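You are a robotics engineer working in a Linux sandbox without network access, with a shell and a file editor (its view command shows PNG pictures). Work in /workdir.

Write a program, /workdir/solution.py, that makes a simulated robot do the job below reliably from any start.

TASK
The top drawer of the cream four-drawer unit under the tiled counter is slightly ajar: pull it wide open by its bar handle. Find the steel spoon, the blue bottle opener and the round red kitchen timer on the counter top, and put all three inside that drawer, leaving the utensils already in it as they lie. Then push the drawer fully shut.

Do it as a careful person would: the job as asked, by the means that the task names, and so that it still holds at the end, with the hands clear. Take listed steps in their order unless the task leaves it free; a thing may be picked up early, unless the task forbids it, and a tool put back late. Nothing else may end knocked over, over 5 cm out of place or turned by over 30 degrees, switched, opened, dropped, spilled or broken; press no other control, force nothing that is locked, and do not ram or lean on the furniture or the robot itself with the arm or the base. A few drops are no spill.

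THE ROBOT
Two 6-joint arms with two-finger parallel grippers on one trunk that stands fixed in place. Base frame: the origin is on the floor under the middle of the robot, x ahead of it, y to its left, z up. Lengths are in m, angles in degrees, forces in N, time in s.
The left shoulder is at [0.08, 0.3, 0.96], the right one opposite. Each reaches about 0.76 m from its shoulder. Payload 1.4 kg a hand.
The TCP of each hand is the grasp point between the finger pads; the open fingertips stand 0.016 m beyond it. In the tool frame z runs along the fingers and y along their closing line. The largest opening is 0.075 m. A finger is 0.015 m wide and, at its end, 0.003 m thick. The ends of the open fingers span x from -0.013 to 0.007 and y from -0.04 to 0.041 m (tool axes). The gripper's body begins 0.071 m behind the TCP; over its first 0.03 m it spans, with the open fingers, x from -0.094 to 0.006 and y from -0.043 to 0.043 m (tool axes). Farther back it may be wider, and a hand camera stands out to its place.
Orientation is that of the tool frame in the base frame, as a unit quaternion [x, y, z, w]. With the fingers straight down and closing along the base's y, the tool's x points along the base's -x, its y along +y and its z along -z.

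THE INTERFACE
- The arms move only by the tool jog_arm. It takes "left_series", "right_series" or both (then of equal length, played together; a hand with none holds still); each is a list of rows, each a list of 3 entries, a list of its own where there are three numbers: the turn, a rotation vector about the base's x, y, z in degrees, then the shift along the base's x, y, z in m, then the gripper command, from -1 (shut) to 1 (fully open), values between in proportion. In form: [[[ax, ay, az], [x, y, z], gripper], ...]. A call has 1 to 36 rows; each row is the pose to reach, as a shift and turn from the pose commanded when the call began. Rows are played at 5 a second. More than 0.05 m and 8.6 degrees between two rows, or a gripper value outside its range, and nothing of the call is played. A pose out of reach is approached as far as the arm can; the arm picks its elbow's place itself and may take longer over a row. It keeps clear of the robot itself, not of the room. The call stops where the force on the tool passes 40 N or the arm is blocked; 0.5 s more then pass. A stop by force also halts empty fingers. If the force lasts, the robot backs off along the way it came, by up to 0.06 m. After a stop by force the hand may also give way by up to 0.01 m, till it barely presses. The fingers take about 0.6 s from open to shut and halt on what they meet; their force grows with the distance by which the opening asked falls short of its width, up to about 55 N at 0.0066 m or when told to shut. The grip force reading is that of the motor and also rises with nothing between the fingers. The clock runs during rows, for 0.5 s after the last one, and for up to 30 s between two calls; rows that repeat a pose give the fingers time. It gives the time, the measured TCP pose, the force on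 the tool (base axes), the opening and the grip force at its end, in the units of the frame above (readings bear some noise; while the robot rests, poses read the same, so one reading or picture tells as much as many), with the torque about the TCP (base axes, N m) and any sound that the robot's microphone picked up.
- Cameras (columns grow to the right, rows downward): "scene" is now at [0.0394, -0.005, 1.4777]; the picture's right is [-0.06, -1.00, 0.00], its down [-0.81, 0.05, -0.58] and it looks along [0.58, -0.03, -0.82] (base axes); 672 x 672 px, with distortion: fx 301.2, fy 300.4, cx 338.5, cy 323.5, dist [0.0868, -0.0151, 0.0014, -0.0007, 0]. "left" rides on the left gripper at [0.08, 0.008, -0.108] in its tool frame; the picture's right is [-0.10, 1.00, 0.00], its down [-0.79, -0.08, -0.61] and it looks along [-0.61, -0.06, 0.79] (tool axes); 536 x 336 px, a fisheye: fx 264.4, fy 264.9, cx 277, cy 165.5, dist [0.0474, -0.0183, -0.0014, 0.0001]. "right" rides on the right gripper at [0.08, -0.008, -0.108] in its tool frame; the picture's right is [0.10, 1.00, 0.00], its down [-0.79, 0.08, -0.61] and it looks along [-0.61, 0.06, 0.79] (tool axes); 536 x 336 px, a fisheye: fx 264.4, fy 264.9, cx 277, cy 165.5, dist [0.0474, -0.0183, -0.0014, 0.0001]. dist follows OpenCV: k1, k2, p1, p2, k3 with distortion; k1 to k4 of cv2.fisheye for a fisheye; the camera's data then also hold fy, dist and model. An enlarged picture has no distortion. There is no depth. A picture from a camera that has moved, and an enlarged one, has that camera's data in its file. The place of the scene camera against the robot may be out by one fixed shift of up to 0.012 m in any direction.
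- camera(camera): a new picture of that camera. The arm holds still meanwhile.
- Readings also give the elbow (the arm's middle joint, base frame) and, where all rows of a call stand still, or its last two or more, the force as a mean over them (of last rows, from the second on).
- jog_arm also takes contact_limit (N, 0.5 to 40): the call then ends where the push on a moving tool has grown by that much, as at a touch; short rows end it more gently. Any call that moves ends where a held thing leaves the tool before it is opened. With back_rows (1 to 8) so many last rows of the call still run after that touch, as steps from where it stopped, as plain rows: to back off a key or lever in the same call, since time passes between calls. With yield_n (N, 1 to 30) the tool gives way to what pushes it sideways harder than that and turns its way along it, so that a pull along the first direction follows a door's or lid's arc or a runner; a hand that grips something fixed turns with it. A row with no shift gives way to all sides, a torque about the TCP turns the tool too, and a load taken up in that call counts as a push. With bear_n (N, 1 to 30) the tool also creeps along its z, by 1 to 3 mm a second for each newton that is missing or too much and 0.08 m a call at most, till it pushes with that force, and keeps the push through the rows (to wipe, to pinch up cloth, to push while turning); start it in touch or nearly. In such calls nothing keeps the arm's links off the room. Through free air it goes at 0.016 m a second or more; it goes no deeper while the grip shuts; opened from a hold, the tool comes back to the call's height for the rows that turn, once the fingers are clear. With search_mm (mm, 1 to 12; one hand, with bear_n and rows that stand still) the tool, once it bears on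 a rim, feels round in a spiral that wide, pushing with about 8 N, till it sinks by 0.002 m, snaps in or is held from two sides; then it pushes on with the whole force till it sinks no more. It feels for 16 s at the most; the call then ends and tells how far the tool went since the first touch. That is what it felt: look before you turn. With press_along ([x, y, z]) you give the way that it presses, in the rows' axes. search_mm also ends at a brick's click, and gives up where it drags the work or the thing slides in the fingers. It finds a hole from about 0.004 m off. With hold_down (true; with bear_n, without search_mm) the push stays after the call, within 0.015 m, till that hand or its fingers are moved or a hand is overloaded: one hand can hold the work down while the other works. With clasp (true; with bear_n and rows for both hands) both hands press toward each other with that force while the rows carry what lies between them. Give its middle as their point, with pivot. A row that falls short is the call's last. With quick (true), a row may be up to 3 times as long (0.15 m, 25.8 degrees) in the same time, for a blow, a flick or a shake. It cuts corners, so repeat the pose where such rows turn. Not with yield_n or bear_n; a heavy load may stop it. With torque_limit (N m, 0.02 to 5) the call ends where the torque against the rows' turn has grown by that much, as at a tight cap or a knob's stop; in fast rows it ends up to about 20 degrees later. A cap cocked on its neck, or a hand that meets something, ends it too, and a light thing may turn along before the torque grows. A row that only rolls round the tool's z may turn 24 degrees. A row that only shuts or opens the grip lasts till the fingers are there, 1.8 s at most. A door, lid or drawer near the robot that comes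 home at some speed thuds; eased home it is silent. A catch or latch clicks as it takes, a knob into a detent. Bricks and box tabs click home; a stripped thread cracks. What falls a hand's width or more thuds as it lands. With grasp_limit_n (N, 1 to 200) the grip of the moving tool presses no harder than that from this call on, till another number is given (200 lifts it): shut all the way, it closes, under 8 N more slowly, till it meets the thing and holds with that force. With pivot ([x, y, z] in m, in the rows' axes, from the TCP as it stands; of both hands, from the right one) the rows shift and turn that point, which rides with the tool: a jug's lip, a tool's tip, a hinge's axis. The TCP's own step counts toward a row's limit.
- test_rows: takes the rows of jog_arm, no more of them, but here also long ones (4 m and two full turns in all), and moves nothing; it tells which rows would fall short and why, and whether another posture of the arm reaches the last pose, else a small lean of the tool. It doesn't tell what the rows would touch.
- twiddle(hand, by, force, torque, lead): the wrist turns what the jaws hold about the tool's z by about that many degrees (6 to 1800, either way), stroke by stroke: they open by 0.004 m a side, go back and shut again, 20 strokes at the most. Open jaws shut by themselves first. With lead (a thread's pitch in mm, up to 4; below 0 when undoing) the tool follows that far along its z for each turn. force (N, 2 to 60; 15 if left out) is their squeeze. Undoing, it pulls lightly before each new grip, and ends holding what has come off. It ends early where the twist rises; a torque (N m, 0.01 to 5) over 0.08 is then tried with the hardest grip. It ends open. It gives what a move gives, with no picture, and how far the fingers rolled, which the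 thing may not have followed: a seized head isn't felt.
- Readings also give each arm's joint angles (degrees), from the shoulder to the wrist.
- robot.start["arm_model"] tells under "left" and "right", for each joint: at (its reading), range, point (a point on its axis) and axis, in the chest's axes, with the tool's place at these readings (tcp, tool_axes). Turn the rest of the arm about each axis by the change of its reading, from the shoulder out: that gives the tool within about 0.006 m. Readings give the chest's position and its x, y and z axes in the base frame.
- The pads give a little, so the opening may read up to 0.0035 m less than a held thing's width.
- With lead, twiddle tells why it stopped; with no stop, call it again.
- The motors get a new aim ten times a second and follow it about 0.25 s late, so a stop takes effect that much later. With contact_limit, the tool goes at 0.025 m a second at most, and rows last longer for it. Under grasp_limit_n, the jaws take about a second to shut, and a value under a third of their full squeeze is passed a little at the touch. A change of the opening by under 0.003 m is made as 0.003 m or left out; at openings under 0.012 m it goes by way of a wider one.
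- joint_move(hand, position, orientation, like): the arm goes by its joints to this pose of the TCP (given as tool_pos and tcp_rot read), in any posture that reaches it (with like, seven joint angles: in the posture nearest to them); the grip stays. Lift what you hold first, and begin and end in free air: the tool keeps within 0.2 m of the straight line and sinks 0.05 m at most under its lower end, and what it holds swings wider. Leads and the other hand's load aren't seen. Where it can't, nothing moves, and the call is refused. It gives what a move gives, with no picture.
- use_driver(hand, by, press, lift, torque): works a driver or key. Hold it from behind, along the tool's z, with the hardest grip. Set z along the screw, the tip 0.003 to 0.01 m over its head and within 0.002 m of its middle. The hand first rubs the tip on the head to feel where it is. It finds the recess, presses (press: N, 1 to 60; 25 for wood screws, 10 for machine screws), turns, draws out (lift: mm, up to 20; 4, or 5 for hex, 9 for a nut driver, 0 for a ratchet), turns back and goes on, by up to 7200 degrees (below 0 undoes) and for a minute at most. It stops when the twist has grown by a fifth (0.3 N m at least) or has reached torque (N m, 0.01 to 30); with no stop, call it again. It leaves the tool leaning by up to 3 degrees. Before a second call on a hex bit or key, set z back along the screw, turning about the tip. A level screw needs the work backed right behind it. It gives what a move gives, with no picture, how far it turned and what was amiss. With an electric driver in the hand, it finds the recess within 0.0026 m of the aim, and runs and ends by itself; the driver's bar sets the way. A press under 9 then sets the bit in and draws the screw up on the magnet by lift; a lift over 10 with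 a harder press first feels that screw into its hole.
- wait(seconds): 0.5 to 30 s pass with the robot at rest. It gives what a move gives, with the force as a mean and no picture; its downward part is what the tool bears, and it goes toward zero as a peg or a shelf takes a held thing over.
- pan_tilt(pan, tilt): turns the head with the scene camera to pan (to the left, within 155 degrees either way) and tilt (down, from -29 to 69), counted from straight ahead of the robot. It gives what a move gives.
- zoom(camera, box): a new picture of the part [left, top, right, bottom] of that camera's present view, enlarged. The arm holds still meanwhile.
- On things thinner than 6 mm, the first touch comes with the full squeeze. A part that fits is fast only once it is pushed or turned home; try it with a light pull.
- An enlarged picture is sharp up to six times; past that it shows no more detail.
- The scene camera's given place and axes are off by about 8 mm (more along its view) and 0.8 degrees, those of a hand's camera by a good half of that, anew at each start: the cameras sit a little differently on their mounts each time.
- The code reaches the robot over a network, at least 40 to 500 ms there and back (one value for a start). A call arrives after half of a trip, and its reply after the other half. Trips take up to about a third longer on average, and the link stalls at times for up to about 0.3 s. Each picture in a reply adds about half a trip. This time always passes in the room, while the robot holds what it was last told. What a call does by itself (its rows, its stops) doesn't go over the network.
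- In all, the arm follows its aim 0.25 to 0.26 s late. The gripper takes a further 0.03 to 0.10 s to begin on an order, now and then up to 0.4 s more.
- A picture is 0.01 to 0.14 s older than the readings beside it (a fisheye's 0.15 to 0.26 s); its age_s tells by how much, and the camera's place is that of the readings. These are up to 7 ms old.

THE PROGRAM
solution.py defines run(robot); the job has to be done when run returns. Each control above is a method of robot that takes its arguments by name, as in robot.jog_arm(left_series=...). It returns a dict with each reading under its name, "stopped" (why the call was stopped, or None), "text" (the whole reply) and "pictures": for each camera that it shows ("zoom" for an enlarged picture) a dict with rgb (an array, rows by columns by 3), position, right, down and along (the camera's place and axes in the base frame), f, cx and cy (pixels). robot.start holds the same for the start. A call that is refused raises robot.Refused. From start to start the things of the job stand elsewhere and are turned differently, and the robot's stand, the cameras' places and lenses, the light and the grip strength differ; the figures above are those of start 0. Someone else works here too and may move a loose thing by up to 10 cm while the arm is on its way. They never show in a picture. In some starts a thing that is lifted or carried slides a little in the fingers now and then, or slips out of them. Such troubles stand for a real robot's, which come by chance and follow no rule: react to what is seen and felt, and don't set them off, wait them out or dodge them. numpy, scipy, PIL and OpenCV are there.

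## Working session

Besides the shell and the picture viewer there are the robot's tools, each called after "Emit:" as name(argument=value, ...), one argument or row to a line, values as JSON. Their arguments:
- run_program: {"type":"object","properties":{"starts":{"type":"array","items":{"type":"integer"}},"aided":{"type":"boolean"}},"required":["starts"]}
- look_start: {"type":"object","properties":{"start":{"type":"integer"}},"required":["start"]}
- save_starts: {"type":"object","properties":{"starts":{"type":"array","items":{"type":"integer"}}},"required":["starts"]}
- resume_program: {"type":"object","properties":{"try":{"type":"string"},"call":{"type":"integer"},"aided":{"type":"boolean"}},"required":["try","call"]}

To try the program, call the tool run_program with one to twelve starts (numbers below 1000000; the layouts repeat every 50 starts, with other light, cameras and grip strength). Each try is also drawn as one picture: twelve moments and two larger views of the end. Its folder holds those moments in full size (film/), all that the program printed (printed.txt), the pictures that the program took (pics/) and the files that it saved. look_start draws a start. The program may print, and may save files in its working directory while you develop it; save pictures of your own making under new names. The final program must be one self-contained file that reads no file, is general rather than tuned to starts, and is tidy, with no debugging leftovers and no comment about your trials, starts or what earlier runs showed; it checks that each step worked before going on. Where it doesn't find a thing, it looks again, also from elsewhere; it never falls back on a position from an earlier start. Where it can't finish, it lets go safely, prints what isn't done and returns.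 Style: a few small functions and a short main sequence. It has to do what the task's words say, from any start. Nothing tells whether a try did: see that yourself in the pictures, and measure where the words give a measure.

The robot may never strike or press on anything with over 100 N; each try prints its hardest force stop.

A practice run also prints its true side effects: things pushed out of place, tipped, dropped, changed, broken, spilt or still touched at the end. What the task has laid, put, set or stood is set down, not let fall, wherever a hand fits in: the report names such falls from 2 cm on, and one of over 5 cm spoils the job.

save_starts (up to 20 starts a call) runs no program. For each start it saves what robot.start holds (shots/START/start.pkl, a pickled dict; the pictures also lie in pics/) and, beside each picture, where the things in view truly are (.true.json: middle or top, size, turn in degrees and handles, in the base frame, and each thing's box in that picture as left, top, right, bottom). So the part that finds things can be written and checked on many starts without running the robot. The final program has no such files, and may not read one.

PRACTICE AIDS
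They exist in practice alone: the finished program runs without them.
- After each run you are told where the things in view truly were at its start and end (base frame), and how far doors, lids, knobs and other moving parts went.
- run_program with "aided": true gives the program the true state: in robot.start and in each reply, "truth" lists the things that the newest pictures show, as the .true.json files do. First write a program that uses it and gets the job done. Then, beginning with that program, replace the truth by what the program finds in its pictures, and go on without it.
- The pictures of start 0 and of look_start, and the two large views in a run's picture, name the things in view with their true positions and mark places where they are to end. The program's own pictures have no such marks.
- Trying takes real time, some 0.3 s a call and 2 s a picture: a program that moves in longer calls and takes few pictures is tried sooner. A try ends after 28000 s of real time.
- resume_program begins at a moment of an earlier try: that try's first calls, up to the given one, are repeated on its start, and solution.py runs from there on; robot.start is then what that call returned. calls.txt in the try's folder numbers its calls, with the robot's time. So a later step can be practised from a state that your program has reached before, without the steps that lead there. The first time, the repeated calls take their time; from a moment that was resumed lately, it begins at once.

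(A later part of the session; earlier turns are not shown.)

```bash
cd /workdir; cat dev/e_job.py
```

```text
# ---------------------------------------------------------------- looking

class Eye:
    """The scene camera, and what it has shown of the kitchen."""
    GAZES = (-8, 52), (-28, 48), (8, 58)

    def __init__(self, robot):
        self.robot, self.gaze, self.view, self.kitchen = robot, None, None, None
        self.bare_drawer = self.bare_counter = None  # pictures of what is there besides the wanted things

    def gazes(self):
        """Turn the head to one direction after the other, for as long as the caller goes on looking."""
        for gaze in self.GAZES:
            if gaze != self.gaze:
                self.robot.pan_tilt(pan=gaze[0], tilt=gaze[1])
                self.gaze, self.view = gaze, self.robot.camera(camera="scene")["pictures"]["scene"]
            yield

    def picture(self, level, us, vs):
        return enlarge(self.robot, self.view, self.kitchen.point(*grid(us, vs, [level, COUNTER])))

    def find_kitchen(self):
        for _ in self.gazes():
            self.kitchen = find_counter(self.view)
            if self.sees_drawer([AJAR]):
                return self.kitchen
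        raise Trouble("the drawer was not found")

    def sees_drawer(self, outs):
        """Seek the drawer's front near these extensions, and note where it is."""
        kitchen = self.kitchen
        bar = find_bar(self.picture(FLOOR, [-TRAVEL, 0.02], [-0.3, 0.3]), kitchen, DRAWER, outs, 0.05)
        if bar is not None:
            kitchen.origin, kitchen.out = kitchen.point(0, bar[1], 0), BAR_SHUT - bar[0]
        return bar is not None

    def sees_bar(self):
        """Seek the bar of the drawer whose front is under the counter, and note how far it is out."""
        bar = find_bar(self.picture(COUNTER, [-0.14, 0.06], [-0.2, 0.2]), self.kitchen, HANDLE, [self.kitchen.out], 0.016)
        if bar is not None:
            self.kitchen.out = BAR_SHUT - bar[0]
        return bar is not None

    def find_drawer(self):
        """See how far the drawer is out: first about where it is thought to be, then all along its way."""
        out = self.kitchen.out
        if not (any(self.sees_bar() if out < 2 * AJAR else self.sees_drawer([out]) for _ in self.gazes())
                or any(self.sees_drawer(np.arange(AJAR, TRAVEL, 0.07)) for _ in self.gazes())):
            raise Trouble("the drawer was not found again")

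    def look_in_drawer(self, kinds):
        """Note where things of these kinds lie in the open drawer. Returns the picture."""
        kitchen = self.kitchen
        pic, depth = self.picture(FLOOR, [kitchen.bar_u, 0], [-0.3, 0.3]), -kitchen.bar_u - FRONT
        for kind in kinds:
            bare = None if kind is CUP else self.bare_drawer
            if kind in kitchen.things:
                kitchen.enter(find_thing(pic, kitchen, kitchen.things[kind], (0.02, 0.02), bare, turn=12))
            else:
                guess = Thing(kind, kitchen.point(-depth / 2, 0, FLOOR), 0)
                kitchen.enter(find_thing(pic, kitchen, guess, (depth / 2, SIDE), bare))
        return pic

    def look_on_counter(self, kinds):
        """Note afresh where things of these kinds lie on the counter."""
        kitchen = self.kitchen
        kitchen.things = {kind: thing for kind, thing in kitchen.things.items() if kind not in kinds}
        depth = CLUTTER + (0.06 if self.bare_counter else 0)
        for _ in self.gazes():
            for vs in ((-0.66, -0.04), (-0.3, 0.28)):
                pic = self.picture(COUNTER, [-0.02, 0.36], vs)
                for kind in kitchen.missing(kinds):
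                    guess = Thing(kind, kitchen.point(depth / 2, np.mean(vs), COUNTER), 0)
                    kitchen.enter(find_thing(pic, kitchen, guess, (depth / 2, np.ptp(vs) / 2), self.bare_counter))
                if not kitchen.missing(kinds):
                    return

    def map_drawer(self):
        self.bare_drawer = self.look_in_drawer([CUP])
        self.kitchen.free = map_floor(self.bare_drawer, self.kitchen)

    def map_counter(self):
        self.bare_counter = masked(self.picture(COUNTER, [-0.08, 0.42], [-0.72, 0.3]), self.kitchen.things.values())

    def confirms(self, kind):
        """Whether a thing that was let go in the drawer shows there or, being hidden, is gone from the counter."""
        kitchen, goal = self.kitchen, self.kitchen.things[kind]
        self.look_in_drawer([kind])
        if kitchen.things[kind] is goal:
            self.look_on_counter([kind])
            kitchen.things.setdefault(kind, goal)
        return not kitchen.on_counter(kind)


def look_by_hand(arm, kitchen, kinds):
    """Search the counter for missing things from above, with the hand's camera."""
    for v in np.arange(-0.5, 0.1, 0.13):
        q = plan_view(kitchen, arm, kitchen.point(0.08, v, COUNTER), np.radians(40))
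        if q is not None and kitchen.missing(kinds):
            arm.travel(kitchen, q)
            pic = arm.look()
            for kind in kitchen.missing(kinds):
                kitchen.enter(find_thing(pic, kitchen, Thing(kind, kitchen.point(0.15, v, COUNTER), 0), (0.12, 0.16)))
    arm.rest(kitchen)


def find_things(eye, arm, waiting, handled):
    """Look for things on the counter, in the drawer if they have been handled, and last with the hand's camera."""
    kitchen = eye.kitchen
    eye.look_on_counter(waiting)
    eye.look_in_drawer([CUP] + [kind for kind in handled if not kitchen.on_counter(kind)])
    if kitchen.missing(waiting):
        look_by_hand(arm, kitchen, waiting)
    if not eye.bare_counter:
        eye.map_counter()


def calibrate(arm, kitchen):
    """Learn where the hand truly is, from where its camera shows the things that the scene camera has found."""
    views, sightings = [], []
    for thing in kitchen.things.values():
        for tilt in np.radians([40, 15, -10] if thing.kind is CUP else [35]):
            q = plan_view(kitchen, arm, thing.middle, tilt)
            if q is not None:
                arm.travel(kitchen, q)
                views.append((thing, arm.snap(), arm.q))
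    arm.rest(kitchen)
    for thing, pic, q in views:
        pic, (p, R, _) = arm.posed(pic, q), arm.forward(q)
        fit, shift = locate(pic, thing.parts(), thing.middle, 0.06, thing.kind.colour)
        note('sight', thing.kind, fit, shift)  # dbg
        if fit > 0.2:
            eye = pic["position"]
            sightings.append((q, (eye - p) @ R, unit(thing.middle + shift - eye) @ R, thing.middle))
    if sightings:
        arm.learn(*map(np.array, zip(*sightings)))


# ---------------------------------------------------------------- the drawer

def take_bar(arm, kitchen, p, R):
    """Grip the drawer's bar, which is expected at tool pose p, R."""
    across, along = R[:, 1], R[:, 2]
    bar = kitchen.point(kitchen.bar_u, 0, BAR)
    arm.opening = 0.05
    arm.reach(kitchen, p - 0.055 * along, R)
    for deeper in (0.004, 0.018, 0.032):
        fit, shift = locate(arm.look(), placed(HANDLE, bar, turned(kitchen.yaw)), bar, 0.035, pale)
        aim = p + (fit > 0.04) * (shift @ across) * across
        arm.settle(aim - 0.04 * along, R)
        arm.line(aim + deeper * along, R, step=0.008)
        arm.grip(0)
        note('bar grip', fit, shift @ R, arm.width, (arm.p - p) @ R)  # dbg
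        if 0.006 < arm.width < 0.018:
            return
        arm.grip(0.05)
        arm.line(p - 0.055 * along, R)
    raise Trouble("the drawer's bar could not be gripped")


def slide_drawer(eye, arm, slide, out):
    """Take the bar, move the drawer towards this extension, gently at the last, let go and see where it has got to."""
    kitchen = eye.kitchen
    p, R = slide(kitchen.out)
    take_bar(arm, kitchen, p[0], R[0])
    offset = arm.p - p[0]
    p, R = slide(np.linspace(kitchen.out, out, int(abs(out - kitchen.out) / 0.013) + 2)[1:])
    way = arm.solve(p + offset, R)[0]
    if not arm.play(way[:-5]):
        arm.play(way[-5:], contact_limit=15)
    kitchen.out = out - (arm.p - p[-1] - offset) @ kitchen.u
    note('slid', out, kitchen.out, arm.width, arm.force)  # dbg
    arm.grip(0.035)
    arm.line(arm.p - 0.045 * arm.R[:, 2])
    arm.rest(kitchen)
    eye.find_drawer()


def open_drawer(eye, arm):
    """Pull the drawer wide open. Returns the grip that was used."""
    widest, slide = plan_opening(eye.kitchen, arm)
    for _ in range(3):
        slide_drawer(eye, arm, slide, widest)
        if eye.kitchen.out > widest - 0.05:
            return slide
    raise Trouble("the drawer did not come wide open")


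def press_home(kitchen, arms):
    """Push the drawer's front with shut fingertips, gently, until it gives no more."""
    arm, p, R = plan_push(kitchen, arms)
    arm.opening = 0
    arm.reach(kitchen, p - (kitchen.out + 0.035) * kitchen.u, R)
    for limit in (18, 24, 24, 24, 24):
        before = arm.p
        stopped = arm.line(p + 0.04 * kitchen.u, R, step=0.005, contact_limit=limit)
        note('push', arm.hand, bool(stopped), (arm.p - p) @ kitchen.u, arm.force @ kitchen.u)  # dbg
        if not stopped or (arm.p - before) @ kitchen.u < 0.002:
            break
    arm.line(arm.p - 0.07 * kitchen.u, R)
    kitchen.out = 0.02
    arm.rest(kitchen)


def shut_drawer(eye, left, right, slide):
    kitchen = eye.kitchen
    kitchen.free, kitchen.things = None, {}
    for _ in range(6):
        if kitchen.out > 2 * AJAR:
            slide_drawer(eye, left, slide, AJAR)
        else:
            press_home(kitchen, (left, right))
            eye.find_drawer()
            if kitchen.out < 0.014:
                return
    raise Trouble("the drawer did not go fully shut")


# ---------------------------------------------------------------- the things

def check_hold(arm, kind):
    if not 0.4 * kind.width < arm.width < kind.width + 0.02:
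        raise Trouble(f"the {kind.name} is not in the fingers")


def aim(arm, kitchen, thing, p, R, trust):
    """Come up to the grip at tool pose p, R, looking at the thing. Returns the place for it as the hand sees it."""
    kind, way, shift = thing.kind, R[:, 2], np.zeros(3)
    depths, scale_weight = (np.arange(-0.018, 0.02, 0.006), 4) if kind is TIMER else ([0], 0)
    arm.travel(kitchen, arm.solve(p - hover_gaps(kind)[0] * way, R)[0])
    for gap, reach in zip(hover_gaps(kind), (0.04, 0.015)):
        arm.settle(p + shift - gap * way, R)
        pic = arm.look()
        fit, change = locate(pic, placed(thing.parts(), shift, np.eye(3)), thing.middle + shift, reach, kind.colour, depths)
        ray = unit(thing.middle + shift + change - pic["position"])
        change -= ray * ((shift + change) * LEVEL_WEIGHTS @ ray) / (ray * LEVEL_WEIGHTS @ ray + scale_weight)
        note('hover', kind, fit, change @ R, pic, placed(thing.parts(), shift + change, np.eye(3)))  # dbg
        shift += change
        if fit < 0.6 * kind.fit * trust or np.linalg.norm(shift) > 0.028 / trust:
            raise Trouble(f"the {kind.name} is no longer where it was seen")
    return p + shift


def pick(arm, kitchen, move, trust):
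    """Grip a thing and lift it a little."""
    kind, R = move.thing.kind, move.grasp.R
    arm.opening = kind.opening
    p = aim(arm, kitchen, move.thing, move.thing.at + move.grasp.offset, R, trust)
    if kind is TIMER:
        while arm.solve(p, R)[1] < -0.002:
            p -= 0.002 * unit((p - arm.mount) * [1, 1, 0])
        note('fetch2', np.linalg.norm((p - arm.mount)[:2]))  # dbg
        arm.check(arm.line(p, R, step=0.006, contact_limit=20))
        arm.settle(p, R)
    else:
        scoop = 0.012 * R[2, 1] * R[:, 1] * [1, 1, 0]  # a leaning hand lands short and slides its lower finger up to it
        arm.check(arm.line(p - scoop + 0.012 * UP, R, step=0.01))
        arm.touch_down(p[2] - 0.02)
        arm.line(np.r_[(p + scoop)[:2], arm.p[2]], step=0.004)
        arm.grip(kind.width + 0.01)
        arm.touch_down(p[2] - 0.03)
    arm.grip(0)
    note('grip', kind, arm.width, (arm.p - p) @ R, arm.p[2] - p[2])  # dbg
    check_hold(arm, kind)
    arm.line(arm.p + 0.025 * UP - 0.015 * R[:, 2], step=0.012)
    check_hold(arm, kind)


def carry(arm, kitchen, move):
    """Bring the held thing to a place over its goal."""
    thing, grasp = move.thing, move.grasp
    held = thing.balls() - [*(thing.at + grasp.offset), 0]
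    balls = np.r_[hand_balls(thing.kind.width), np.c_[held[:, :3] @ grasp.R, held[:, 3]]]
    for step in (0.025, 0.012):
        way = plan_route(kitchen, arm, arm.q, arm.solve(move.p + 0.07 * UP, move.R)[0], balls, thing.kind)
        stopped = arm.follow(way, step)
        check_hold(arm, thing.kind)
        if not stopped:
            break
    arm.check(stopped)
    arm.settle(move.p + 0.06 * UP, move.R)


def true_grasp(arm, move):
    """The grasp as the hand's camera shows it: the timer may have slid in the fingers."""
    thing, grasp = move.thing, move.grasp
    pic, turn = arm.look(), arm.R @ grasp.R.T
    origin = arm.p - turn @ (thing.at + grasp.offset)
    parts = placed(thing.parts(), origin, turn)
    fit, shift = locate(pic, parts, origin + turn @ thing.middle, 0.025, red, np.arange(-0.015, 0.036, 0.005))
    note('hover', thing.kind, fit, shift @ arm.R, pic, placed(parts, shift, np.eye(3)))  # dbg
    slid = shift * (1 - 0.007 / max(np.linalg.norm(shift), 0.007))  # less what the camera may be out by
    return replace(grasp, offset=grasp.offset - (fit > 0.1) * slid @ turn)


def lower(arm, move):
    """Let the held thing down until it rests. Returns whether it has got down to its goal."""
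    arm.settle(move.p + 0.025 * UP, move.R)
    arm.touch_down(move.p[2] - 0.03)
    note('put', move.thing.kind, arm.width, arm.p - move.p, move.goal)  # dbg
    check_hold(arm, move.thing.kind)
    return arm.p[2] - move.p[2] < 0.016


def put(arm, kitchen, move):
    """Set the held thing down on its goal or, where it does not get down there, on another."""
    blocked = []

    def choose(grasp):
        """The best goal for this grasp near the present one, off the blocked ones; failing that, on the counter."""
        for level in (move.goal.at[2], COUNTER):
            moves = [other for other in plan_goals(kitchen, arm, move.thing, grasp, level)
                     if all(np.linalg.norm(other.goal.at - at) > 0.025 for at in blocked)]
            if moves:
                return max(moves, key=lambda other: other.score - 0.1 * np.linalg.norm(other.p - move.p))
        return move

    for attempts_left in (2, 1, 0):
        carry(arm, kitchen, move)
        if move.thing.kind is TIMER:
            move = choose(true_grasp(arm, move))
            carry(arm, kitchen, move)
        if lower(arm, move) or not attempts_left:
            break
        blocked.append(move.goal.at)
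        arm.line(arm.p + 0.05 * UP, step=0.012)
        move = choose(move.grasp)
    kitchen.enter(move.goal)


def let_go(arm, kitchen):
    """Open the fingers a little, with anything in them set down first, and take the arm out of the view."""
    if arm.opening == 0 and arm.width > 0.003:
        arm.touch_down(FLOOR - 0.01)
    across = arm.R[:, 1]
    arm.grip(max(arm.width + 0.014, arm.opening))
    arm.line(arm.p + 0.025 * unit(UP - across[2] * across), step=0.012)
    arm.line(arm.p + 0.06 * UP)
    arm.rest(kitchen)


def choose_move(kitchen, arm, things):
    """A move into the drawer for one of these things, else one that brings a thing nearer, else None."""
    move = plan_move(kitchen, arm, things)
    for thing in sorted(things, key=lambda thing: np.linalg.norm(thing.at - arm.mount)):
        if not move and kitchen.on_counter(thing.kind):
            move = next(iter(list_moves(kitchen, arm, thing, COUNTER)), None)
    note('state', arm, kitchen, move)  # dbg
    return move


def make_move(arm, kitchen, move, trust):
    """Pick a thing up, set it down and clear the view. Returns whether it was set down in the drawer."""
    try:
        pick(arm, kitchen, move, trust)
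        put(arm, kitchen, move)
        stowed = not kitchen.on_counter(move.thing.kind)
    except Trouble as trouble:
        print(f"Looking again, as {trouble}.")
        stowed = False
    let_go(arm, kitchen)
    return stowed


def stow_things(eye, arm, todo):
    """Put the things into the drawer one by one. One that falls in is picked up again and set down."""
    kitchen, waiting, tries = eye.kitchen, list(WANTED), dict.fromkeys(WANTED, 0)
    while waiting:
        find_things(eye, arm, waiting, [kind for kind in WANTED if tries[kind]])
        move = choose_move(kitchen, arm, [kitchen.things[kind] for kind in waiting
                                          if kind in kitchen.things and tries[kind] < 7])
        if not move:
            return
        kind = move.thing.kind
        if make_move(arm, kitchen, move, 0.75 ** tries[kind]) and eye.confirms(kind):
            note('check', eye, move)  # dbg
            waiting.remove(kind)
            todo.remove(f"set the {kind.name} down in the drawer")
        tries[kind] += 1


def withdraw(arms, kitchen):
    """Let go of whatever the hands still hold, and take them out of the way as far as that goes."""
    for arm in arms:
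        if kitchen and np.abs(arm.q - arm.folded).max() > 0.2:
            with suppress(Trouble, arm.robot.Refused):
                let_go(arm, kitchen)


def run(robot):
    eye, left, right = Eye(robot), Arm(robot, "left"), Arm(robot, "right")
    todo = ["open the drawer", *(f"set the {kind.name} down in the drawer" for kind in WANTED), "shut the drawer"]
    try:
        left.fold()
        right.fold()
        kitchen = eye.find_kitchen()
        slide = open_drawer(eye, left)
        todo.remove("open the drawer")
        eye.map_drawer()
        eye.look_on_counter(WANTED)
        calibrate(right, kitchen)
        stow_things(eye, right, todo)
        shut_drawer(eye, left, right, slide)
        todo.remove("shut the drawer")
    except (Trouble, robot.Refused) as trouble:
        print(f"Giving up, as {trouble}.")
        withdraw((left, right), eye.kitchen)
    if todo:
        print(f"Not done: {'; '.join(todo)}.")
```

```bash
cd /workdir; cat dev/d_arm.py dev/a_core.py
```

```text
# ---------------------------------------------------------------- moving

class Arm(Chain):
    """One arm of the robot. Its poses are true ones, as far as it is calibrated."""

    def __init__(self, robot, hand):
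        super().__init__(MOUNT[hand])
        self.robot, self.hand, self.state = robot, hand, robot.start
        self.nominal = Chain(MOUNT[hand])
        self.opening = WIDEST
        self.first = self.q
        self.folded = np.radians([0 if hand == "left" else -60, -40, 120, 70, 0, 0])
        self.lens_fit, self.lens_error = 0.1, np.zeros(3)

    @property
    def reading(self):
        turn = Rotation.from_quat(self.state[self.hand + "_tcp_rot"])
        return np.array(self.state[self.hand + "_tool_pos"]), turn.as_matrix()

    @property
    def q(self):
        return self.nominal.solve(*self.reading)[0]

    @property
    def p(self):
        return self.forward(self.q)[0]

    @property
    def R(self):
        return self.forward(self.q)[1]

    @property
    def width(self):
        return self.state[self.hand + "_width"]

    @property
    def force(self):
        return np.array(self.state[self.hand + "_contact_force"])

    def play(self, way, **limits):
        """Pass through these joint readings, one for each row; returns why it was stopped, or None."""
        way, start = np.array(way), self.q
        way += np.maximum(min(LEAST_BEND, start[2]) - way[:, 2:3], 0) * [0, -0.5, 1, -0.5, 0, 0]
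        p, R, _ = self.nominal.forward(start)
        for first in range(0, len(way), 36):
            places, turns, _ = self.nominal.forward(way[first:first + 36])
            rows = [[Rotation.from_matrix(turn @ R.T).as_rotvec(degrees=True).tolist(), (place - p).tolist(),
                     2 * self.opening / WIDEST - 1] for place, turn in zip(places, turns)]
            self.state = self.robot.jog_arm(**{self.hand + "_series": rows}, **limits)
            if self.state["stopped"]:
                return self.state["stopped"]
            p, R = places[-1], turns[-1]
        return None

    def line(self, p, R=None, step=0.025, **limits):
        turn = np.zeros(3) if R is None else Rotation.from_matrix(R @ self.R.T).as_rotvec()
        count = int(max(np.linalg.norm(p - self.p) / step, np.linalg.norm(turn) / 0.1)) + 1
        share = np.arange(1, count + 1)[:, None] / count
        way, _ = self.solve(self.p + share * (p - self.p), Rotation.from_rotvec(share * turn).as_matrix() @ self.R)
        return self.play(way, **limits)

    def settle(self, p, R, within=0.002):
        """Go to a pose close by, making up for the soft joints for as long as that brings it closer."""
        off = np.linalg.norm(p - self.p)
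        for _ in range(4):
            if off < within or self.line(p, R):
                return
            before, off = off, np.linalg.norm(p - self.p)
            if off > max(0.7 * before, 0.004):
                return

    def follow(self, way, step=0.035):
        """Swing through these joint readings; returns why it was stopped, or None."""
        way = np.array([self.q, *way])
        fine = np.concatenate([np.linspace(a, b, 200) for a, b in zip(way, way[1:])])
        p, R, _ = self.forward(fine)
        turns = Rotation.from_matrix(R[1:] @ np.swapaxes(R[:-1], 1, 2)).magnitude()
        rows = np.cumsum(np.maximum(np.linalg.norm(np.diff(p, axis=0), axis=1) / step, turns / 0.12))
        picks = np.searchsorted(rows, np.linspace(0, rows[-1], int(rows[-1]) + 2)[1:]) + 1
        return self.play(fine[np.minimum(picks, len(fine) - 1)])

    def travel(self, kitchen, goal):
        """Go round the furniture to these joint readings; after a stop, once more and slowly."""
        balls = hand_balls(self.opening, tips=True)
        if self.follow(plan_route(kitchen, self, self.q, goal, balls)):
            self.check(self.follow(plan_route(kitchen, self, self.q, goal, balls), step=0.012))

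    def reach(self, kitchen, p, R):
        self.travel(kitchen, self.solve(p, R)[0])
        self.settle(p, R)

    def rest(self, kitchen):
        self.travel(kitchen, self.folded)

    def fold(self):
        """From the starting pose: rise over the counter's height, then draw back out of the view."""
        self.check(self.line(self.p + [-0.01, 0, 0.07]))
        self.check(self.follow([np.r_[self.q[0], self.folded[1:]], self.folded]))

    def check(self, stopped):
        if stopped:
            raise Trouble(f"the {self.hand} arm was stopped: {stopped}")

    def grip(self, opening):
        self.opening = min(opening, WIDEST)
        self.play([self.q])

    def touch_down(self, lowest, force=3):
        """Let the tool creep down until it rests on something."""
        while self.p[2] > lowest:
            before = self.p[2]
            self.check(self.play([self.q] * 6, bear_n=force, press_along=[0, 0, -1]))
            note('touch', self.p[2] - before, self.force)  # dbg
            if before - self.p[2] < 0.008:
                return

    def snap(self):
        """A picture from the hand's camera, in the tool frame. The open fingers in it tell how the camera sits."""
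        self.play([self.q])
        p, R = self.reading
        pic = carried(self.robot.camera(camera=self.hand)["pictures"][self.hand], -p @ R, R.T)
        if self.opening >= 0.05:
            fit, shift = find_fingers(pic, self.width)
            note('hand', self.hand, fit, shift)  # dbg
            if fit > self.lens_fit:
                self.lens_fit, self.lens_error = fit, shift
        return pic

    def posed(self, pic, q):
        """A picture that was snapped at these joint readings, in the base frame."""
        p, R, _ = self.forward(q)
        return carried(pic, p - R @ self.lens_error, R)

    def look(self):
        return self.posed(self.snap(), self.q)

    def learn(self, q, eyes, rays, points):
        """Fit the joints' offsets and the mount so that these lines of sight, in the tool frame, meet their points."""
        def misses(x):
            chain = Chain(self.nominal.mount + x[6:], x[:6])
            p, R, _ = chain.forward(q)
            off = np.cross(((points - p)[:, None] @ R)[:, 0] - eyes, rays)
            at_first = chain.forward(self.first)[0] - self.nominal.forward(self.first)[0]
            return np.r_[off.ravel() / 0.003, (x[:6] - USUAL_OFFSETS) / OFFSET_SPREAD, at_first / [0.015, 0.015, 0.003]]

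        x = np.zeros(9)
        for loss in ("linear", "cauchy"):
            x = least_squares(misses, x, loss=loss, f_scale=2, x_scale=0.01).x
        note('learn', len(q), np.degrees(x[:6]).round(1).tolist(), x[6:], 0.003 * np.linalg.norm(misses(x)[:-9].reshape(-1, 3), axis=1))  # dbg
        self.mount, self.offsets = self.nominal.mount + x[6:], x[:6]
"""Open the top drawer, put the timer, the opener and the spoon in it, and shut it again."""
from contextlib import suppress
from dataclasses import dataclass, replace
from itertools import combinations
from typing import Callable

import cv2
import numpy as np
from scipy import ndimage
from scipy.optimize import least_squares
from scipy.spatial.transform import Rotation

UP = np.array([0.0, 0.0, 1.0])
LEVEL_WEIGHTS = np.array([1, 1, 9])  # the height of a lying thing is known better than its place

# The arms: mounts, link lengths, joint ranges and the gripper's opening.
MOUNT = {"left": np.array([0.06, 0.3, 0.96]), "right": np.array([0.06, -0.3, 0.96])}
SHOULDER, UPPER, FORE, WRIST, HAND, CRANK = 0.02, 0.264, 0.2522, 0.0742, 0.166, 0.0445
STRAIGHT = np.radians(13.77)
STRETCH, LEAST_BEND = 0.004, np.radians(29)  # nearer to its full length, an arm reads false forces
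Q_LOW = np.radians([-140, -80, 13.77, -86, -80, -115])
Q_HIGH = np.radians([140, 115, 172, 86, 80, 115])
USUAL_OFFSETS, OFFSET_SPREAD = np.radians([[0, 0.35, 0, 2, 0, 0], [1, 0.5, 0.3, 4, 1.5, 1]])  # of true from read angles
WIDEST = 0.075
STAND = 0.155  # how far the plate that bears the arms reaches ahead

# The furniture: heights, and sizes measured from the middle of the drawer's bar.
COUNTER, FLOOR, RIM, PANEL_TOP, BAR = 0.9, 0.754, 0.82, 0.855, 0.789
BAR_SHUT, AJAR, TRAVEL, CLUTTER = 0.008, 0.05, 0.475, 0.285
PANEL, FRONT, BACK, SIDE, HALF, WALL = 0.046, 0.064, 0.554, 0.255, 0.297, 0.3


class Trouble(Exception):
    """A step did not work."""


# ---------------------------------------------------------------- geometry

def unit(v):
    return v / np.linalg.norm(v, axis=-1, keepdims=True)


def heading(yaw):
    return np.stack([np.cos(yaw), np.sin(yaw), np.zeros_like(yaw)], -1)


def grid(*axes):
    """Every combination of the given values, as one flat array for each."""
    return [a.ravel() for a in np.meshgrid(*axes, indexing="ij")]


def degrees(first, last, step):
    return np.radians(np.arange(first, last + 0.1, step))


def orient(yaw, tilt, lean):
    """Fingers down and closing across yaw, then swung towards yaw by tilt and to its left by lean."""
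    angles = np.stack(np.broadcast_arrays(yaw, lean, np.pi - tilt), -1)
    return Rotation.from_euler("ZXY", angles).as_matrix()


class Chain:
    """The geometry of an arm whose joints stand off their readings by offsets."""

    def __init__(self, mount, offsets=0):
        self.mount, self.offsets = mount, offsets

    def solve(self, p, R):
        """Joint readings for tool poses, and the reach to spare there (below 0: not reachable)."""
        x, z = R[..., 0], R[..., 2]
        w = p - HAND * z - CRANK * x - self.mount
        yaw = np.arctan2(w[..., 1], w[..., 0])
        out, left = heading(yaw), heading(yaw + np.pi / 2)
        pitch = np.arctan2((z * out).sum(-1), z[..., 2]) % (2 * np.pi)
        r = np.hypot(w[..., 0], w[..., 1]) - SHOULDER - WRIST * np.sin(pitch)
        h = w[..., 2] - WRIST * np.cos(pitch)
        span = np.hypot(r, h)
        bend = np.arccos(np.clip((span ** 2 - UPPER ** 2 - FORE ** 2) / (2 * UPPER * FORE), -1, 1))
        lift = np.arctan2(r, h) - np.arctan2(FORE * np.sin(bend), UPPER + FORE * np.cos(bend))
        level = np.cos(pitch)[..., None] * out - np.sin(pitch)[..., None] * UP
        roll = np.arctan2((np.cross(level, x) * z).sum(-1), (level * x).sum(-1))
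        side = np.arcsin(np.clip((z * left).sum(-1), -1, 1))
        q = np.stack([yaw, lift, bend + STRAIGHT, pitch - lift - bend - STRAIGHT, side, roll], -1) - self.offsets
        room = np.minimum(q - Q_LOW, Q_HIGH - q).min(-1)
        return q, np.minimum(UPPER + FORE - span - STRETCH, 0.1 * room)

    def forward(self, q):
        """Tool poses for joint readings, and points along the arm's links."""
        yaw, lift, elbow, wrist, side, roll = np.moveaxis((q + self.offsets)[..., None], -2, 0)
        out, left = heading(yaw[..., 0]), heading(yaw[..., 0] + np.pi / 2)

        def way(pitch):
            return np.sin(pitch) * out + np.cos(pitch) * UP

        pitch = lift + elbow + wrist
        a = self.mount + SHOULDER * out
        b = a + UPPER * way(lift)
        c = b + FORE * way(lift + elbow - STRAIGHT)
        d = c + WRIST * way(pitch)
        z, level = np.cos(side) * way(pitch) + np.sin(side) * left, way(pitch + np.pi / 2)
        x = np.cos(roll) * level + np.sin(roll) * np.cross(z, level)
        links = np.stack([b, (2 * b + c) / 3, (b + 2 * c) / 3, c, d, d - 0.055 * level], -2)
        return d + HAND * z + CRANK * x, np.stack([x, np.cross(z, x), z], -1), links


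def hand_balls(width, tips=False):
    """The gripper, with or without its fingertips, as balls (x, y, z, radius) in the tool frame."""
    half = width / 2
    finger = [(-0.002, half + 0.002, 0.009, 0.008)] * tips + [
              (-0.002, half + 0.004, -0.012, 0.007), (-0.027, half + 0.004, -0.014, 0.007),
              (-0.007, half + 0.016, -0.046, 0.014), (-0.045, half + 0.016, -0.046, 0.014),
              (-0.082, half + 0.016, -0.05, 0.014), (-0.005, 0.034, -0.068, 0.012),
              (-0.083, 0.034, -0.068, 0.012)]
    body = [(-0.045, 0, -0.095, 0.036), (-0.045, 0, -0.135, 0.031), (0.015, 0, -0.115, 0.008),
            (0.045, 0, -0.115, 0.008), (0.08, 0, -0.113, 0.018)]
    return np.array(finger + [(x, -y, z, r) for x, y, z, r in finger] + body)


def tip_drop(R, width):
    """How far the lowest corner of the fingertips lies under the TCP."""
    corners = np.array(grid([-0.009, 0.005], [-width / 2 - 0.002, width / 2 + 0.002], [0.016]))
    return -(R[..., 2, :] @ corners).min(-1)


# ---------------------------------------------------------------- shapes

def ring(middle, a, b):
    turn = degrees(0, 345, 15)[:, None]
    return middle + np.cos(turn) * a + np.sin(turn) * b


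def rod(shade, *sections):
    """Convex parts between oval sections (x, z, half width, half height), each with the shade it is drawn in."""
    rings = [ring([x, 0, z], [0, wide, 0], [0, 0, high]) for x, z, wide, high in sections]
    return [(np.r_[a, b], shade) for a, b in zip(rings, rings[1:])]


def drum(shade, *sections):
    return [(np.concatenate([ring([0, 0, z], [r, 0, 0], [0, r, 0]) for z, r in sections]), shade)]


def block(shade, xs, ys, zs):
    return [(np.array(grid(xs, ys, zs)).T, shade)]


def plate(shade, z, *corners):
    return [(np.array([(x, side * y, z) for x, y in corners for side in (-1, 1)]), shade)]


def fingers(width):
    """The two fingers in the tool frame."""
    sections = [(0.016, -0.001, 0.005, 0.002), (-0.011, -0.025, 0.005, 0.008), (-0.045, -0.06, 0.005, 0.022)]
    return [(np.array([(x, side * (width / 2 + y), z) for z, back, face, thick in pair
                       for x in (back, face) for y in (0, thick)]), 1)
            for side in (-1, 1) for pair in zip(sections, sections[1:])]


def placed(parts, p, R):
    return [(p + points @ R.T, shade) for points, shade in parts]


def turned(yaw):
    return Rotation.from_euler("z", yaw).as_matrix()


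def red(r, g, b):
    return 4 * (r - np.maximum(g, 1.3 * b)) / (r + 20) - 0.6


def blue(r, g, b):
    return 5 * (b - r) / (b + 20) - 0.7


def grey(r, g, b):
    return 3 - 7 * np.ptp([r, g, b], axis=0) / (np.max([r, g, b], axis=0) + 20)


def dark(r, g, b):
    return 2 - 2.5 * g / np.percentile(g, 90)


def pale(r, g, b):
    warmth = (r - b) / (r + b + 20)
    return 12 * (np.median(warmth) - warmth)


@dataclass(frozen=True, eq=False)
class Kind:
    name: str
    parts: list  # its look, from where it is gripped; parts of shade 1 are in its colour
    colour: Callable
    balls: list  # the room that it takes, as (along, height, radius)
    fit: float  # the least fit at which it counts as seen
    width: float = 0  # between the fingers
    opening: float = 0
    grip_height: float = 0


SPOON = Kind(
    "spoon",
    rod(1, (-0.093, 0.001, 0.003, 0.001), (-0.088, 0.001, 0.007, 0.001), (-0.078, 0.002, 0.008, 0.001),
        (-0.038, 0.009, 0.0055, 0.001), (0, 0.0145, 0.0035, 0.001), (0.022, 0.01, 0.0035, 0.001))
    + [(np.r_[ring([0.049, 0, 0.009], [0.028, 0, 0], [0, 0.018, 0]),
              ring([0.049, 0, 0.002], [0.014, 0, 0], [0, 0.009, 0])], 1)],
    grey, [(-0.084, 0.008, 0.009), (-0.063, 0.008, 0.009), (-0.042, 0.008, 0.008), (-0.021, 0.008, 0.008),
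           (0, 0.008, 0.008), (0.019, 0.008, 0.008), (0.038, 0.008, 0.017), (0.06, 0.008, 0.018)],
    fit=0.36, width=0.007, opening=0.034, grip_height=0.012)
OPENER = Kind(
    "bottle opener",
    plate(2, 0.005, (0.031, 0.008), (0.04, 0.02), (0.066, 0.02), (0.072, 0.014))
    + plate(0, 0.005, (0.039, 0.006), (0.044, 0.014), (0.064, 0.013))
    + rod(2, (0.017, 0.008, 0.006, 0.006), (0.032, 0.007, 0.004, 0.004))
    + rod(1, (-0.068, 0.012, 0.005, 0.005), (-0.058, 0.012, 0.0105, 0.0105), (-0.04, 0.011, 0.011, 0.011),
          (0.017, 0.008, 0.007, 0.007)),
    blue, [(-0.058, 0.011, 0.011), (-0.038, 0.011, 0.012), (-0.018, 0.011, 0.011), (0, 0.011, 0.01),
           (0.022, 0.009, 0.009), (0.051, 0.006, 0.022)],
    fit=0.11, width=0.017, opening=0.042, grip_height=0.01)
TIMER = Kind(
    "timer", drum(2, (0, 0.031), (0.049, 0.03)) + drum(1, (0.049, 0.03), (0.057, 0.028), (0.062, 0.02)),
    red, [(0, 0.031, 0.033)], fit=0.2, width=0.062, opening=WIDEST, grip_height=0.024)
CUP = Kind(
    "measuring cup",
    drum(1, (0, 0.035), (0.052, 0.039)) + drum(3, (0.052, 0.039)) + plate(2, 0.05, (0.04, 0.008), (0.12, 0.01)),
    None, [(0, 0.038, 0.04), (0.055, 0.048, 0.011), (0.075, 0.048, 0.011), (0.095, 0.048, 0.011), (0.113, 0.048, 0.011)],
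    fit=0.3)
WANTED = TIMER, OPENER, SPOON
HANDLE = (placed(rod(1, (-0.096, 0, 0.006, 0.006), (0.096, 0, 0.006, 0.006)), 0, turned(np.pi / 2))
          + block(1, [0, PANEL], [-0.083, -0.077], [-0.003, 0.003]) + block(1, [0, PANEL], [0.077, 0.083], [-0.003, 0.003]))
DRAWER = (block(2, [PANEL, FRONT], [-HALF, HALF], [PANEL_TOP - BAR]) + block(3, [PANEL], [-HALF, HALF], [-0.069, 0.066])
          + block(2, [PANEL], [-0.258, 0.258], [-0.032, 0.031]) + HANDLE)


# ---------------------------------------------------------------- the room

@dataclass
class Thing:
    kind: Kind
    at: np.ndarray  # on the surface, under where it is gripped
    yaw: float  # from its handle to its head

    @property
    def middle(self):
        return self.at + self.kind.balls[0][1] * UP

    def balls(self):
        return np.array([[*(self.at + a * heading(self.yaw) + h * UP), r] for a, h, r in self.kind.balls])

    def parts(self):
        return placed(self.kind.parts, self.at, turned(self.yaw))


class Kitchen:
    """The furniture's frame: u into the counter from its edge, v to the left from the drawer's middle."""
    CELL = 0.002

    def __init__(self, origin, yaw, out):
        self.origin, self.yaw, self.out = origin, yaw, out
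        self.u, self.v = heading(yaw), heading(yaw + np.pi / 2)
        self.things = {}
        self.free = None  # over the drawer's floor: the distance to the flat utensils in it

    def point(self, u, v, z):
        return self.origin + np.multiply.outer(u, self.u) + np.multiply.outer(v, self.v) + np.multiply.outer(z, UP)

    def local(self, p):
        return (p - self.origin) @ np.stack([self.u, self.v, UP], -1)

    @property
    def bar_u(self):
        return BAR_SHUT - self.out

    def enter(self, thing):
        if thing:
            self.things[thing.kind] = thing

    def missing(self, kinds):
        return [kind for kind in kinds if kind not in self.things]

    def on_counter(self, kind):
        return kind in self.things and self.things[kind].at[2] > RIM

    def free_floor(self, p):
        """The distance from points, seen from above, to what lies in the drawer."""
        u, v, _ = np.moveaxis(self.local(p), -1, 0)
        rows = np.clip(((u - self.bar_u - FRONT) / self.CELL).astype(int), 0, self.free.shape[0] - 1)
        cols = np.clip(((v + SIDE) / self.CELL).astype(int), 0, self.free.shape[1] - 1)
        return self.free[rows, cols]

    def distance(self, p, out=None, ignore=None):
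        """The distance from points to the furniture, the loose things and the robot's own stand."""
        u, v, z = np.moveaxis(self.local(p).astype(np.float32), -1, 0)
        x, y = p[..., 0], np.abs(p[..., 1])
        inside = u - BAR_SHUT + (self.out if out is None else out)
        wide = np.abs(v)
        clutter = max([CLUTTER] + [self.local(thing.at)[0] + 0.045 for thing in self.things.values()])

        def box(*gaps):
            worst = np.maximum.reduce(gaps)
            return np.where(worst < 0, worst, np.sqrt(sum(np.maximum(g, 0) ** 2 for g in gaps)))

        found = [box(-u, z - COUNTER, COUNTER - 0.038 - z), box(BAR_SHUT + PANEL - u, z - COUNTER),
                 box(clutter - u, z - COUNTER - 0.045), WALL - v - 0.08 * (z > COUNTER + 0.04),
                 box(PANEL - inside, inside - FRONT, wide - HALF, z - PANEL_TOP, FLOOR - 0.04 - z),
                 box(FRONT - inside, np.abs(wide - SIDE - 0.007) - 0.007, z - RIM, FLOOR - 0.04 - z),
                 box(FRONT - inside, wide - SIDE, z - FLOOR, FLOOR - 0.04 - z),
                 box(x - STAND, y - 0.4, z - 0.895, 0.86 - z), np.hypot(x + 0.03, y) - 0.11]
        if self.free is not None:
            found.append(box(self.free_floor(p), z - FLOOR - 0.026, FRONT - inside, wide - SIDE))
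        for kind, thing in self.things.items():
            if kind is not ignore:
                found += [np.linalg.norm(p - ball[:3], axis=-1) - ball[3] for ball in thing.balls()]
        return np.minimum.reduce(found)

    def clearance(self, arm, q, balls, **options):
        """How far the arm, with these balls on its tool, keeps from everything at joint angles q."""
        p, R, links = arm.forward(q)
        points = np.concatenate([p[..., None, :] + balls[:, :3] @ np.swapaxes(R, -1, -2), links], -2)
        radii = np.r_[balls[:, 3], np.full(links.shape[-2], 0.04)]
        return (self.distance(points, **options) - radii).min(-1)
```

```bash
cd /workdir; cat dev/b_cam.py; cat dev/z_dbg.py; cat dev/s.py
```

```text
# ---------------------------------------------------------------- pictures

def project(pic, points):
    """Pixels (column, row) of points in the base frame."""
    d = points - pic["position"]
    x, y, z = d @ pic["right"], d @ pic["down"], d @ pic["along"]
    k = pic.get("dist")
    if pic.get("model") == "fisheye":
        angle = np.arctan2(np.hypot(x, y), z)
        scale = angle * np.polyval([*k[3::-1], 1], angle ** 2) / (np.hypot(x, y) + 1e-12)
    else:
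        z = np.maximum(z, 1e-3)
        scale = (1 if k is None else np.polyval([k[1], k[0], 1], np.minimum((x * x + y * y) / z ** 2, 3))) / z
    return np.stack([pic["cx"] + pic["f"] * x * scale, pic["cy"] + pic.get("fy", pic["f"]) * y * scale], -1)


def enlarge(robot, view, points):
    """An enlarged picture of the part of the scene camera's view that holds these points."""
    pixels = project(view, points)
    size = view["rgb"].shape[0]
    half = min(np.ptp(pixels, axis=0).max() / 2 + 4, size / 2)
    middle = np.clip((pixels.min(0) + pixels.max(0)) / 2, half, size - half)
    return robot.zoom(camera="scene", box=[int(a) for a in (*(middle - half), *(middle + half))])["pictures"]["zoom"]


def flatten(pic, at, axes, size, cell, border=cv2.BORDER_REPLICATE):
    """The picture as it would lie on the plane through at, so many cells to either side along its two axes."""
    a, b = (np.arange(-n, n + 1) * cell for n in size)
    pixels = project(pic, at + a[None, :, None] * axes[0] + b[:, None, None] * axes[1]).astype(np.float32)
    return cv2.remap(pic["rgb"].astype(np.float32), pixels, None, cv2.INTER_LINEAR, borderMode=border)


def edges(image, faint):
    """For each pixel a vector that tells how an edge runs there, whichever of its sides is brighter."""
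    image = cv2.GaussianBlur(image, (0, 0), 1)
    slope = np.atleast_3d(cv2.Sobel(image, -1, 1, 0) + 1j * cv2.Sobel(image, -1, 0, 1)) / 8
    square = (slope ** 2).mean(-1)
    square /= np.abs(square) + faint ** 2
    return np.dstack([square.real, square.imag]).astype(np.float32)


def masked(pic, things, dark_shapes=False):
    """The picture with a mask over its border, these things and, if asked, large dark shapes such as a hand."""
    light = pic["rgb"].max(-1)
    labels, _ = ndimage.label(ndimage.binary_opening(light < 0.3 * np.percentile(light, 90), iterations=2))
    mask = np.uint8(dark_shapes & (labels > 0) & (np.bincount(labels.ravel())[labels] > 3000))
    mask[[0, -1]] = mask[:, [0, -1]] = 1
    for thing in things:
        for points, _ in thing.parts():
            cv2.fillConvexPoly(mask, cv2.convexHull(np.int32(project(pic, points))), 1)
    return {**pic, "mask": cv2.dilate(mask, cv2.getStructuringElement(cv2.MORPH_ELLIPSE, (15, 15)))}


def flat_edges(pic, plane):
    """The edges of the flattened picture, but for those under its mask."""
    seen = edges(np.log(flatten(pic, *plane) + 10), 0.02)
    return seen * (1 - flatten({**pic, "rgb": pic["mask"]}, *plane))[..., None] if "mask" in pic else seen


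def match(pic, shapes, at, axes, reach, cell, colour=None, pull=0, bare=None):
    """Slide the drawing of each shape over the picture, along a plane through at.

    pull favours small shifts. Edges that the picture bare shows too don't count.
    Returns the best fit (0 to 1), the index of its shape and the shift that it took.
    """
    eye, axes = pic["position"], np.array(axes)
    normal = np.cross(*axes)

    def on_plane(points):
        return (eye + (points - eye) * ((at - eye) @ normal / ((points - eye) @ normal))[:, None] - at) @ axes.T / cell

    outlines = [[(on_plane(points), shade) for points, shade in shape] for shape in shapes]
    half = np.max([np.abs(xy).max(0) for outline in outlines for xy, _ in outline], 0).astype(int) + 5
    steps = np.ceil(np.divide(reach, cell)).astype(int)
    plane = at, axes, half + steps, cell
    seen = flat_edges(pic, plane) - (flat_edges(bare, plane) if bare else 0)
    tint = colour and np.clip(colour(*np.moveaxis(flatten(pic, *plane), -1, 0)), 0, 1).astype(np.float32)
    weight = 1 - pull * np.add.outer(*(np.linspace(-1, 1, 2 * n + 1) ** 2 for n in steps[::-1]))
    best = (0, 0, np.zeros(3))
    for index, outline in enumerate(outlines):
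        fine = np.zeros(6 * half[::-1] + 3, np.float32)
        for xy, shade in outline:
            cv2.fillConvexPoly(fine, cv2.convexHull(np.int32(48 * (xy + half) + 16)), shade, shift=4)
        drawing = cv2.resize(fine, None, fx=1 / 3, fy=1 / 3, interpolation=cv2.INTER_AREA)
        drawn = edges(drawing, 0.3)
        fit = cv2.matchTemplate(seen, drawn / np.linalg.norm(drawn, axis=-1).sum(), cv2.TM_CCORR)
        if colour:
            inside = cv2.resize(np.float32(fine == 1), None, fx=1 / 3, fy=1 / 3, interpolation=cv2.INTER_AREA)
            rim = cv2.dilate(inside, np.ones((9, 9))) - inside
            pattern = inside / inside.sum() - (colour is not grey) * rim / rim.sum()
            fit *= np.maximum(cv2.matchTemplate(tint, pattern, cv2.TM_CCORR), 0)
        _, score, _, place = cv2.minMaxLoc(fit * weight)
        if score > best[0]:
            best = score, index, (place - steps) * cell @ axes
    return best


def locate(pic, parts, at, reach, colour=None, depths=(0,), turns=(-0.08, 0, 0.08)):
    """Fit a shape close to where it is expected. Returns the fit, and how far off its point at is seen."""
    ray = unit(at - pic["position"])
    right = unit(np.cross(pic["down"], ray))
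    axes = np.array([right, np.cross(ray, right), ray])
    moves = np.array(grid(turns, [0], turns, depths)).T
    centred = placed(parts, -at, np.eye(3))
    shapes = [placed(centred, at + move[3] * ray, Rotation.from_rotvec(move[:3] @ axes).as_matrix()) for move in moves]
    fit, index, shift = match(pic, shapes, at, axes[:2], (reach, reach), 0.001, colour, pull=0.3)
    return fit, shift * (1 + moves[index, 3] / np.linalg.norm(at - pic["position"])) + moves[index, 3] * ray


def carried(pic, p, R):
    """The picture with its camera turned by R and then shifted by p."""
    return {**pic, **{axis: R @ pic[axis] for axis in ("right", "down", "along")}, "position": p + R @ pic["position"]}


def find_fingers(pic, width):
    """How well a hand's picture, in the tool frame, shows the fingers, and how far off it shows them."""
    shift = np.zeros(3)
    for reach in (0.02, 0.006, 0.003):
        fit, change = locate(pic, placed(fingers(width), shift, np.eye(3)), shift + [0, 0, 0.016], reach, dark,
                             np.linspace(-reach, reach, 9), [0])
        shift += change
    return fit, shift


def find_counter(view):
    """The frame of the counter, from its bright top's front edge and the place where that ends on the left."""
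    def steps(yaw):
        axes = heading(yaw), heading(yaw + np.pi / 2)
        flat = flatten(view, COUNTER * UP, axes, (200, 200), 0.005, cv2.BORDER_CONSTANT)
        light = np.log(flat.min(-1) + 10)
        step = np.minimum(light[:, 5:], light[:, 3:-2]) - np.maximum(light[:, 2:-3], light[:, :-5])
        bright = flat[:, 5:, 1] > 0.7 * np.percentile(view["rgb"][..., 1], 90)
        return (np.clip(step, 0, 0.4) * bright * (flat[:, :-5, 1] > 0))[:, 250:]

    yaw = max(degrees(-80, 30, 1), key=lambda a: steps(a).sum(0).max())
    yaw = max(yaw + degrees(-1, 1, 0.2), key=lambda a: steps(a).sum(0).max())
    step = steps(yaw)
    edge = step.sum(0).argmax()
    along = step[:, edge - 1:edge + 2].max(1) - 0.15
    end = (np.cumsum(along) - np.minimum.accumulate(np.cumsum(along))).argmax()
    return Kitchen(0.005 * ((edge + 51.5) * heading(yaw) + (end - 200) * heading(yaw + np.pi / 2))
                   - WALL * heading(yaw + np.pi / 2), yaw, AJAR)


def find_bar(pic, kitchen, parts, outs, slack):
    """The middle of the drawer's bar as (u, v, z), sought near these extensions and slack to either side, or None."""
    def fit_near(bar, reach, cell):
        fit, _, shift = match(pic, [placed(parts, bar, turned(kitchen.yaw))], bar, (kitchen.u, kitchen.v), reach, cell)
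        return fit, bar + shift

    rough = [fit_near(kitchen.point(BAR_SHUT - out, 0, BAR), (0.04, slack), 0.002)[1] for out in outs]
    fit, bar = max((fit_near(bar, (0.006, 0.006), 0.001) for bar in rough), key=lambda found: found[0])
    note('bar', fit, kitchen.local(bar))  # dbg
    return kitchen.local(bar) if fit > 0.25 else None


def find_thing(pic, kitchen, thing, reach, bare=None, turn=180):
    """The best fit to a thing that may be shifted by reach and turned by turn from where it is guessed, or None."""
    kind = thing.kind
    pic = masked(pic, [other for other in kitchen.things.values() if other.kind is not kind], thing.at[2] > RIM)
    for turns, reach, cell in ((degrees(-turn, turn, 6), reach, 0.002), (degrees(-6, 6, 6), np.divide(reach, 4), 0.002),
                               (degrees(-6, 6, 1.5), (0.01, 0.01), 0.001)):
        yaws = [0] if kind is TIMER else thing.yaw + turns
        shapes = [Thing(kind, thing.at, yaw).parts() for yaw in yaws]
        fit, index, shift = match(pic, shapes, thing.middle, (kitchen.u, kitchen.v), reach, cell, kind.colour, bare=bare)
        thing = Thing(kind, thing.at + shift, yaws[index])
    seen(kind, fit, thing, pic)  # dbg
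    return thing if fit > kind.fit * (1 if bare else 1.2) else None


def map_floor(pic, kitchen):
    """The distance to the nearest flat utensil, for each cell of the open drawer's floor."""
    u, v = np.meshgrid(kitchen.bar_u + np.arange(FRONT, BACK, kitchen.CELL), np.arange(-SIDE, SIDE, kitchen.CELL),
                       indexing="ij")
    eye = kitchen.local(pic["position"])

    def sight(height):
        share = (height - FLOOR) / (eye[2] - FLOOR)
        return u + share * (eye[0] - u), v + share * (eye[1] - v)

    visible = ((np.minimum(sight(PANEL_TOP)[0], u) > kitchen.bar_u + FRONT + 0.012) & (sight(COUNTER - 0.04)[0] < -0.012)
               & (np.maximum(np.abs(sight(RIM)[1]), np.abs(v)) < SIDE - 0.016))
    light = cv2.GaussianBlur(np.log(pic["rgb"].astype(np.float32) + 20), (0, 0), 1)
    slope = np.hypot(cv2.Sobel(light, -1, 1, 0), cv2.Sobel(light, -1, 0, 1)).max(-1) / 8
    slope *= 1 - masked(pic, kitchen.things.values())["mask"]
    pixels = project(pic, kitchen.point(u, v, FLOOR + 0.005)).astype(np.float32)
    busy = np.uint8(visible & (cv2.remap(slope, pixels, None, cv2.INTER_LINEAR) > 0.035))
    busy = ndimage.binary_fill_holes(cv2.morphologyEx(busy, cv2.MORPH_CLOSE, np.ones((5, 5))))
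    labels, _ = ndimage.label(ndimage.binary_opening(ndimage.binary_erosion(busy), np.ones((6, 1))))
    return kitchen.CELL * ndimage.distance_transform_edt((labels == 0) | (np.bincount(labels.ravel())[labels] < 40))

import pickle,time
LOG=[]; LAST=[None]; CUR={}
class Spy:
    def __init__(s,robot): s._r=robot; s.start=robot.start; s.Refused=robot.Refused
    def __getattr__(s,n):
        f=getattr(s._r,n)
        def g(**kw):
            r=f(**kw); CUR['n']=CUR.get('n',0)+1
            if r.get('stopped'): say('STOP',n,r['stopped'])
            if r.get('truth'): LAST[0]=r['truth']
            if n in('zoom','camera'):
                for c,p in r['pictures'].items(): LOG.append(dict(tag=c,pic=p,truth=LAST[0],n=CUR['n']))
            return r
        return g
OUT=[]
def fmt(a):
    if isinstance(a,Kind): return a.name[:5]
    if isinstance(a,np.ndarray): return str((a*(1e3 if np.abs(a).max()<1.0 else 1)).round().astype(int).tolist()).replace(' ','')
    if isinstance(a,(float,np.floating)): return f'{a:.3f}'
    if isinstance(a,Thing): return f'({fmt(a.at)} y{np.degrees(a.yaw)%360:.0f})'
    return str(a)[:90]
def say(*a): OUT.append(f"{CUR.get('n',0)} "+' '.join(fmt(x) for x in a))
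def seen(kind,fit,thing,pic):
    LOG[-1].setdefault('draw',[]).append((pic,thing.parts(),fit)); say('seen',kind,fit,thing)
def note(tag,*a):
    if tag=='hover': LOG[-1].setdefault('draw',[]).append((a[3],a[4],a[1])); LOG[-1]['kind']=a[0].name; a=a[:3]
    if tag=='packing': a=[f"{m.thing.kind.name[:5]} t{np.degrees(m.grasp.tilt):.0f} l{np.degrees(m.grasp.lean):.0f} c{m.grasp.clear*1e3:.0f} {fmt(m.goal)}" for m in a[0]]
    if tag=='state':
        arm,k,m=a; CUR['kind']=m and m.thing.kind
        pickle.dump(dict(mount=arm.mount,offsets=arm.offsets,lens=(arm.lens_fit,arm.lens_error),k=(k.origin,k.yaw,k.out,k.free),things=[(t.kind.name,t.at,t.yaw) for t in k.things.values()]),open(f"state{CUR['n']}.pkl",'wb'))
        if not m or m.goal.at[2]<RIM: return
        tag,a='fetch',(m.thing.kind,np.degrees([m.grasp.tilt,m.grasp.lean]),m.grasp.offset,m.grasp.clear,m.goal)
    if tag=='route' and not a[1] and a[2]>0.02: return
    if tag=='check':
        k=a[0].kitchen; g=CUR['goal']; t=k.things[g.kind]
        a=(g.kind,(k.local(g.at)-[k.bar_u,0,0])[:2],(k.local(t.at)-k.local(g.at))[:2],round((np.degrees(t.yaw-g.yaw)+180)%360-180))
    if tag=='put': CUR['goal']=a[3]
    say(tag,*a)
_run=run
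def run(robot):
    try: _run(Spy(robot))
    finally:
        pickle.dump(LOG,open('log.pkl','wb')); open('notes.txt','w').write('\n'.join(OUT)+'\n')
import sys,glob,re
for f in sorted(glob.glob(f'runs/{sys.argv[1]}*/notes.txt')):
    out=[]; low=[]
    for l in open(f):
        w=l.split()
        if len(w)<2: continue
        n,t=w[0],w[1]
        if t=='learn': out.append('L'+w[2]+' d4='+w[6]+w[-1])
        elif t=='bar' and w[2]=='grip': out.append(f'B{w[3][:4]} w{w[5][3:]}')
        elif t=='hover': out.append(f'{w[2][:2]}{w[3][1:4]}{w[4]}')
        elif t=='grip': out.append(f'G w{w[3][3:]} z{float(w[5])*1e3:.0f}')
        elif t=='put': out.append(f'P{w[4]}')
        elif t=='check': out.append('C'+' '.join(w[3:])+'\n    ')
        elif t=='push': out.append(f'U{w[2][0]}{float(w[4])*1e3:.0f}')
        elif t=='STOP' and 'as much as was asked' not in l: out.append(f'**#{n} '+l.split('):')[-1].strip()[:30]+'**')
        elif t=='route' and float(w[4])<0.006: out.append(f'!r#{n}{w[2][0]}{w[3][0]}{float(w[4])*1e3:.0f}')
        elif t in('drag','drag0','drag1','fetch'): out.append(' '.join(w[1:]))
        elif t=='bar': last=w[3]
    print(f.split('/')[1],' '.join(out),last)
```

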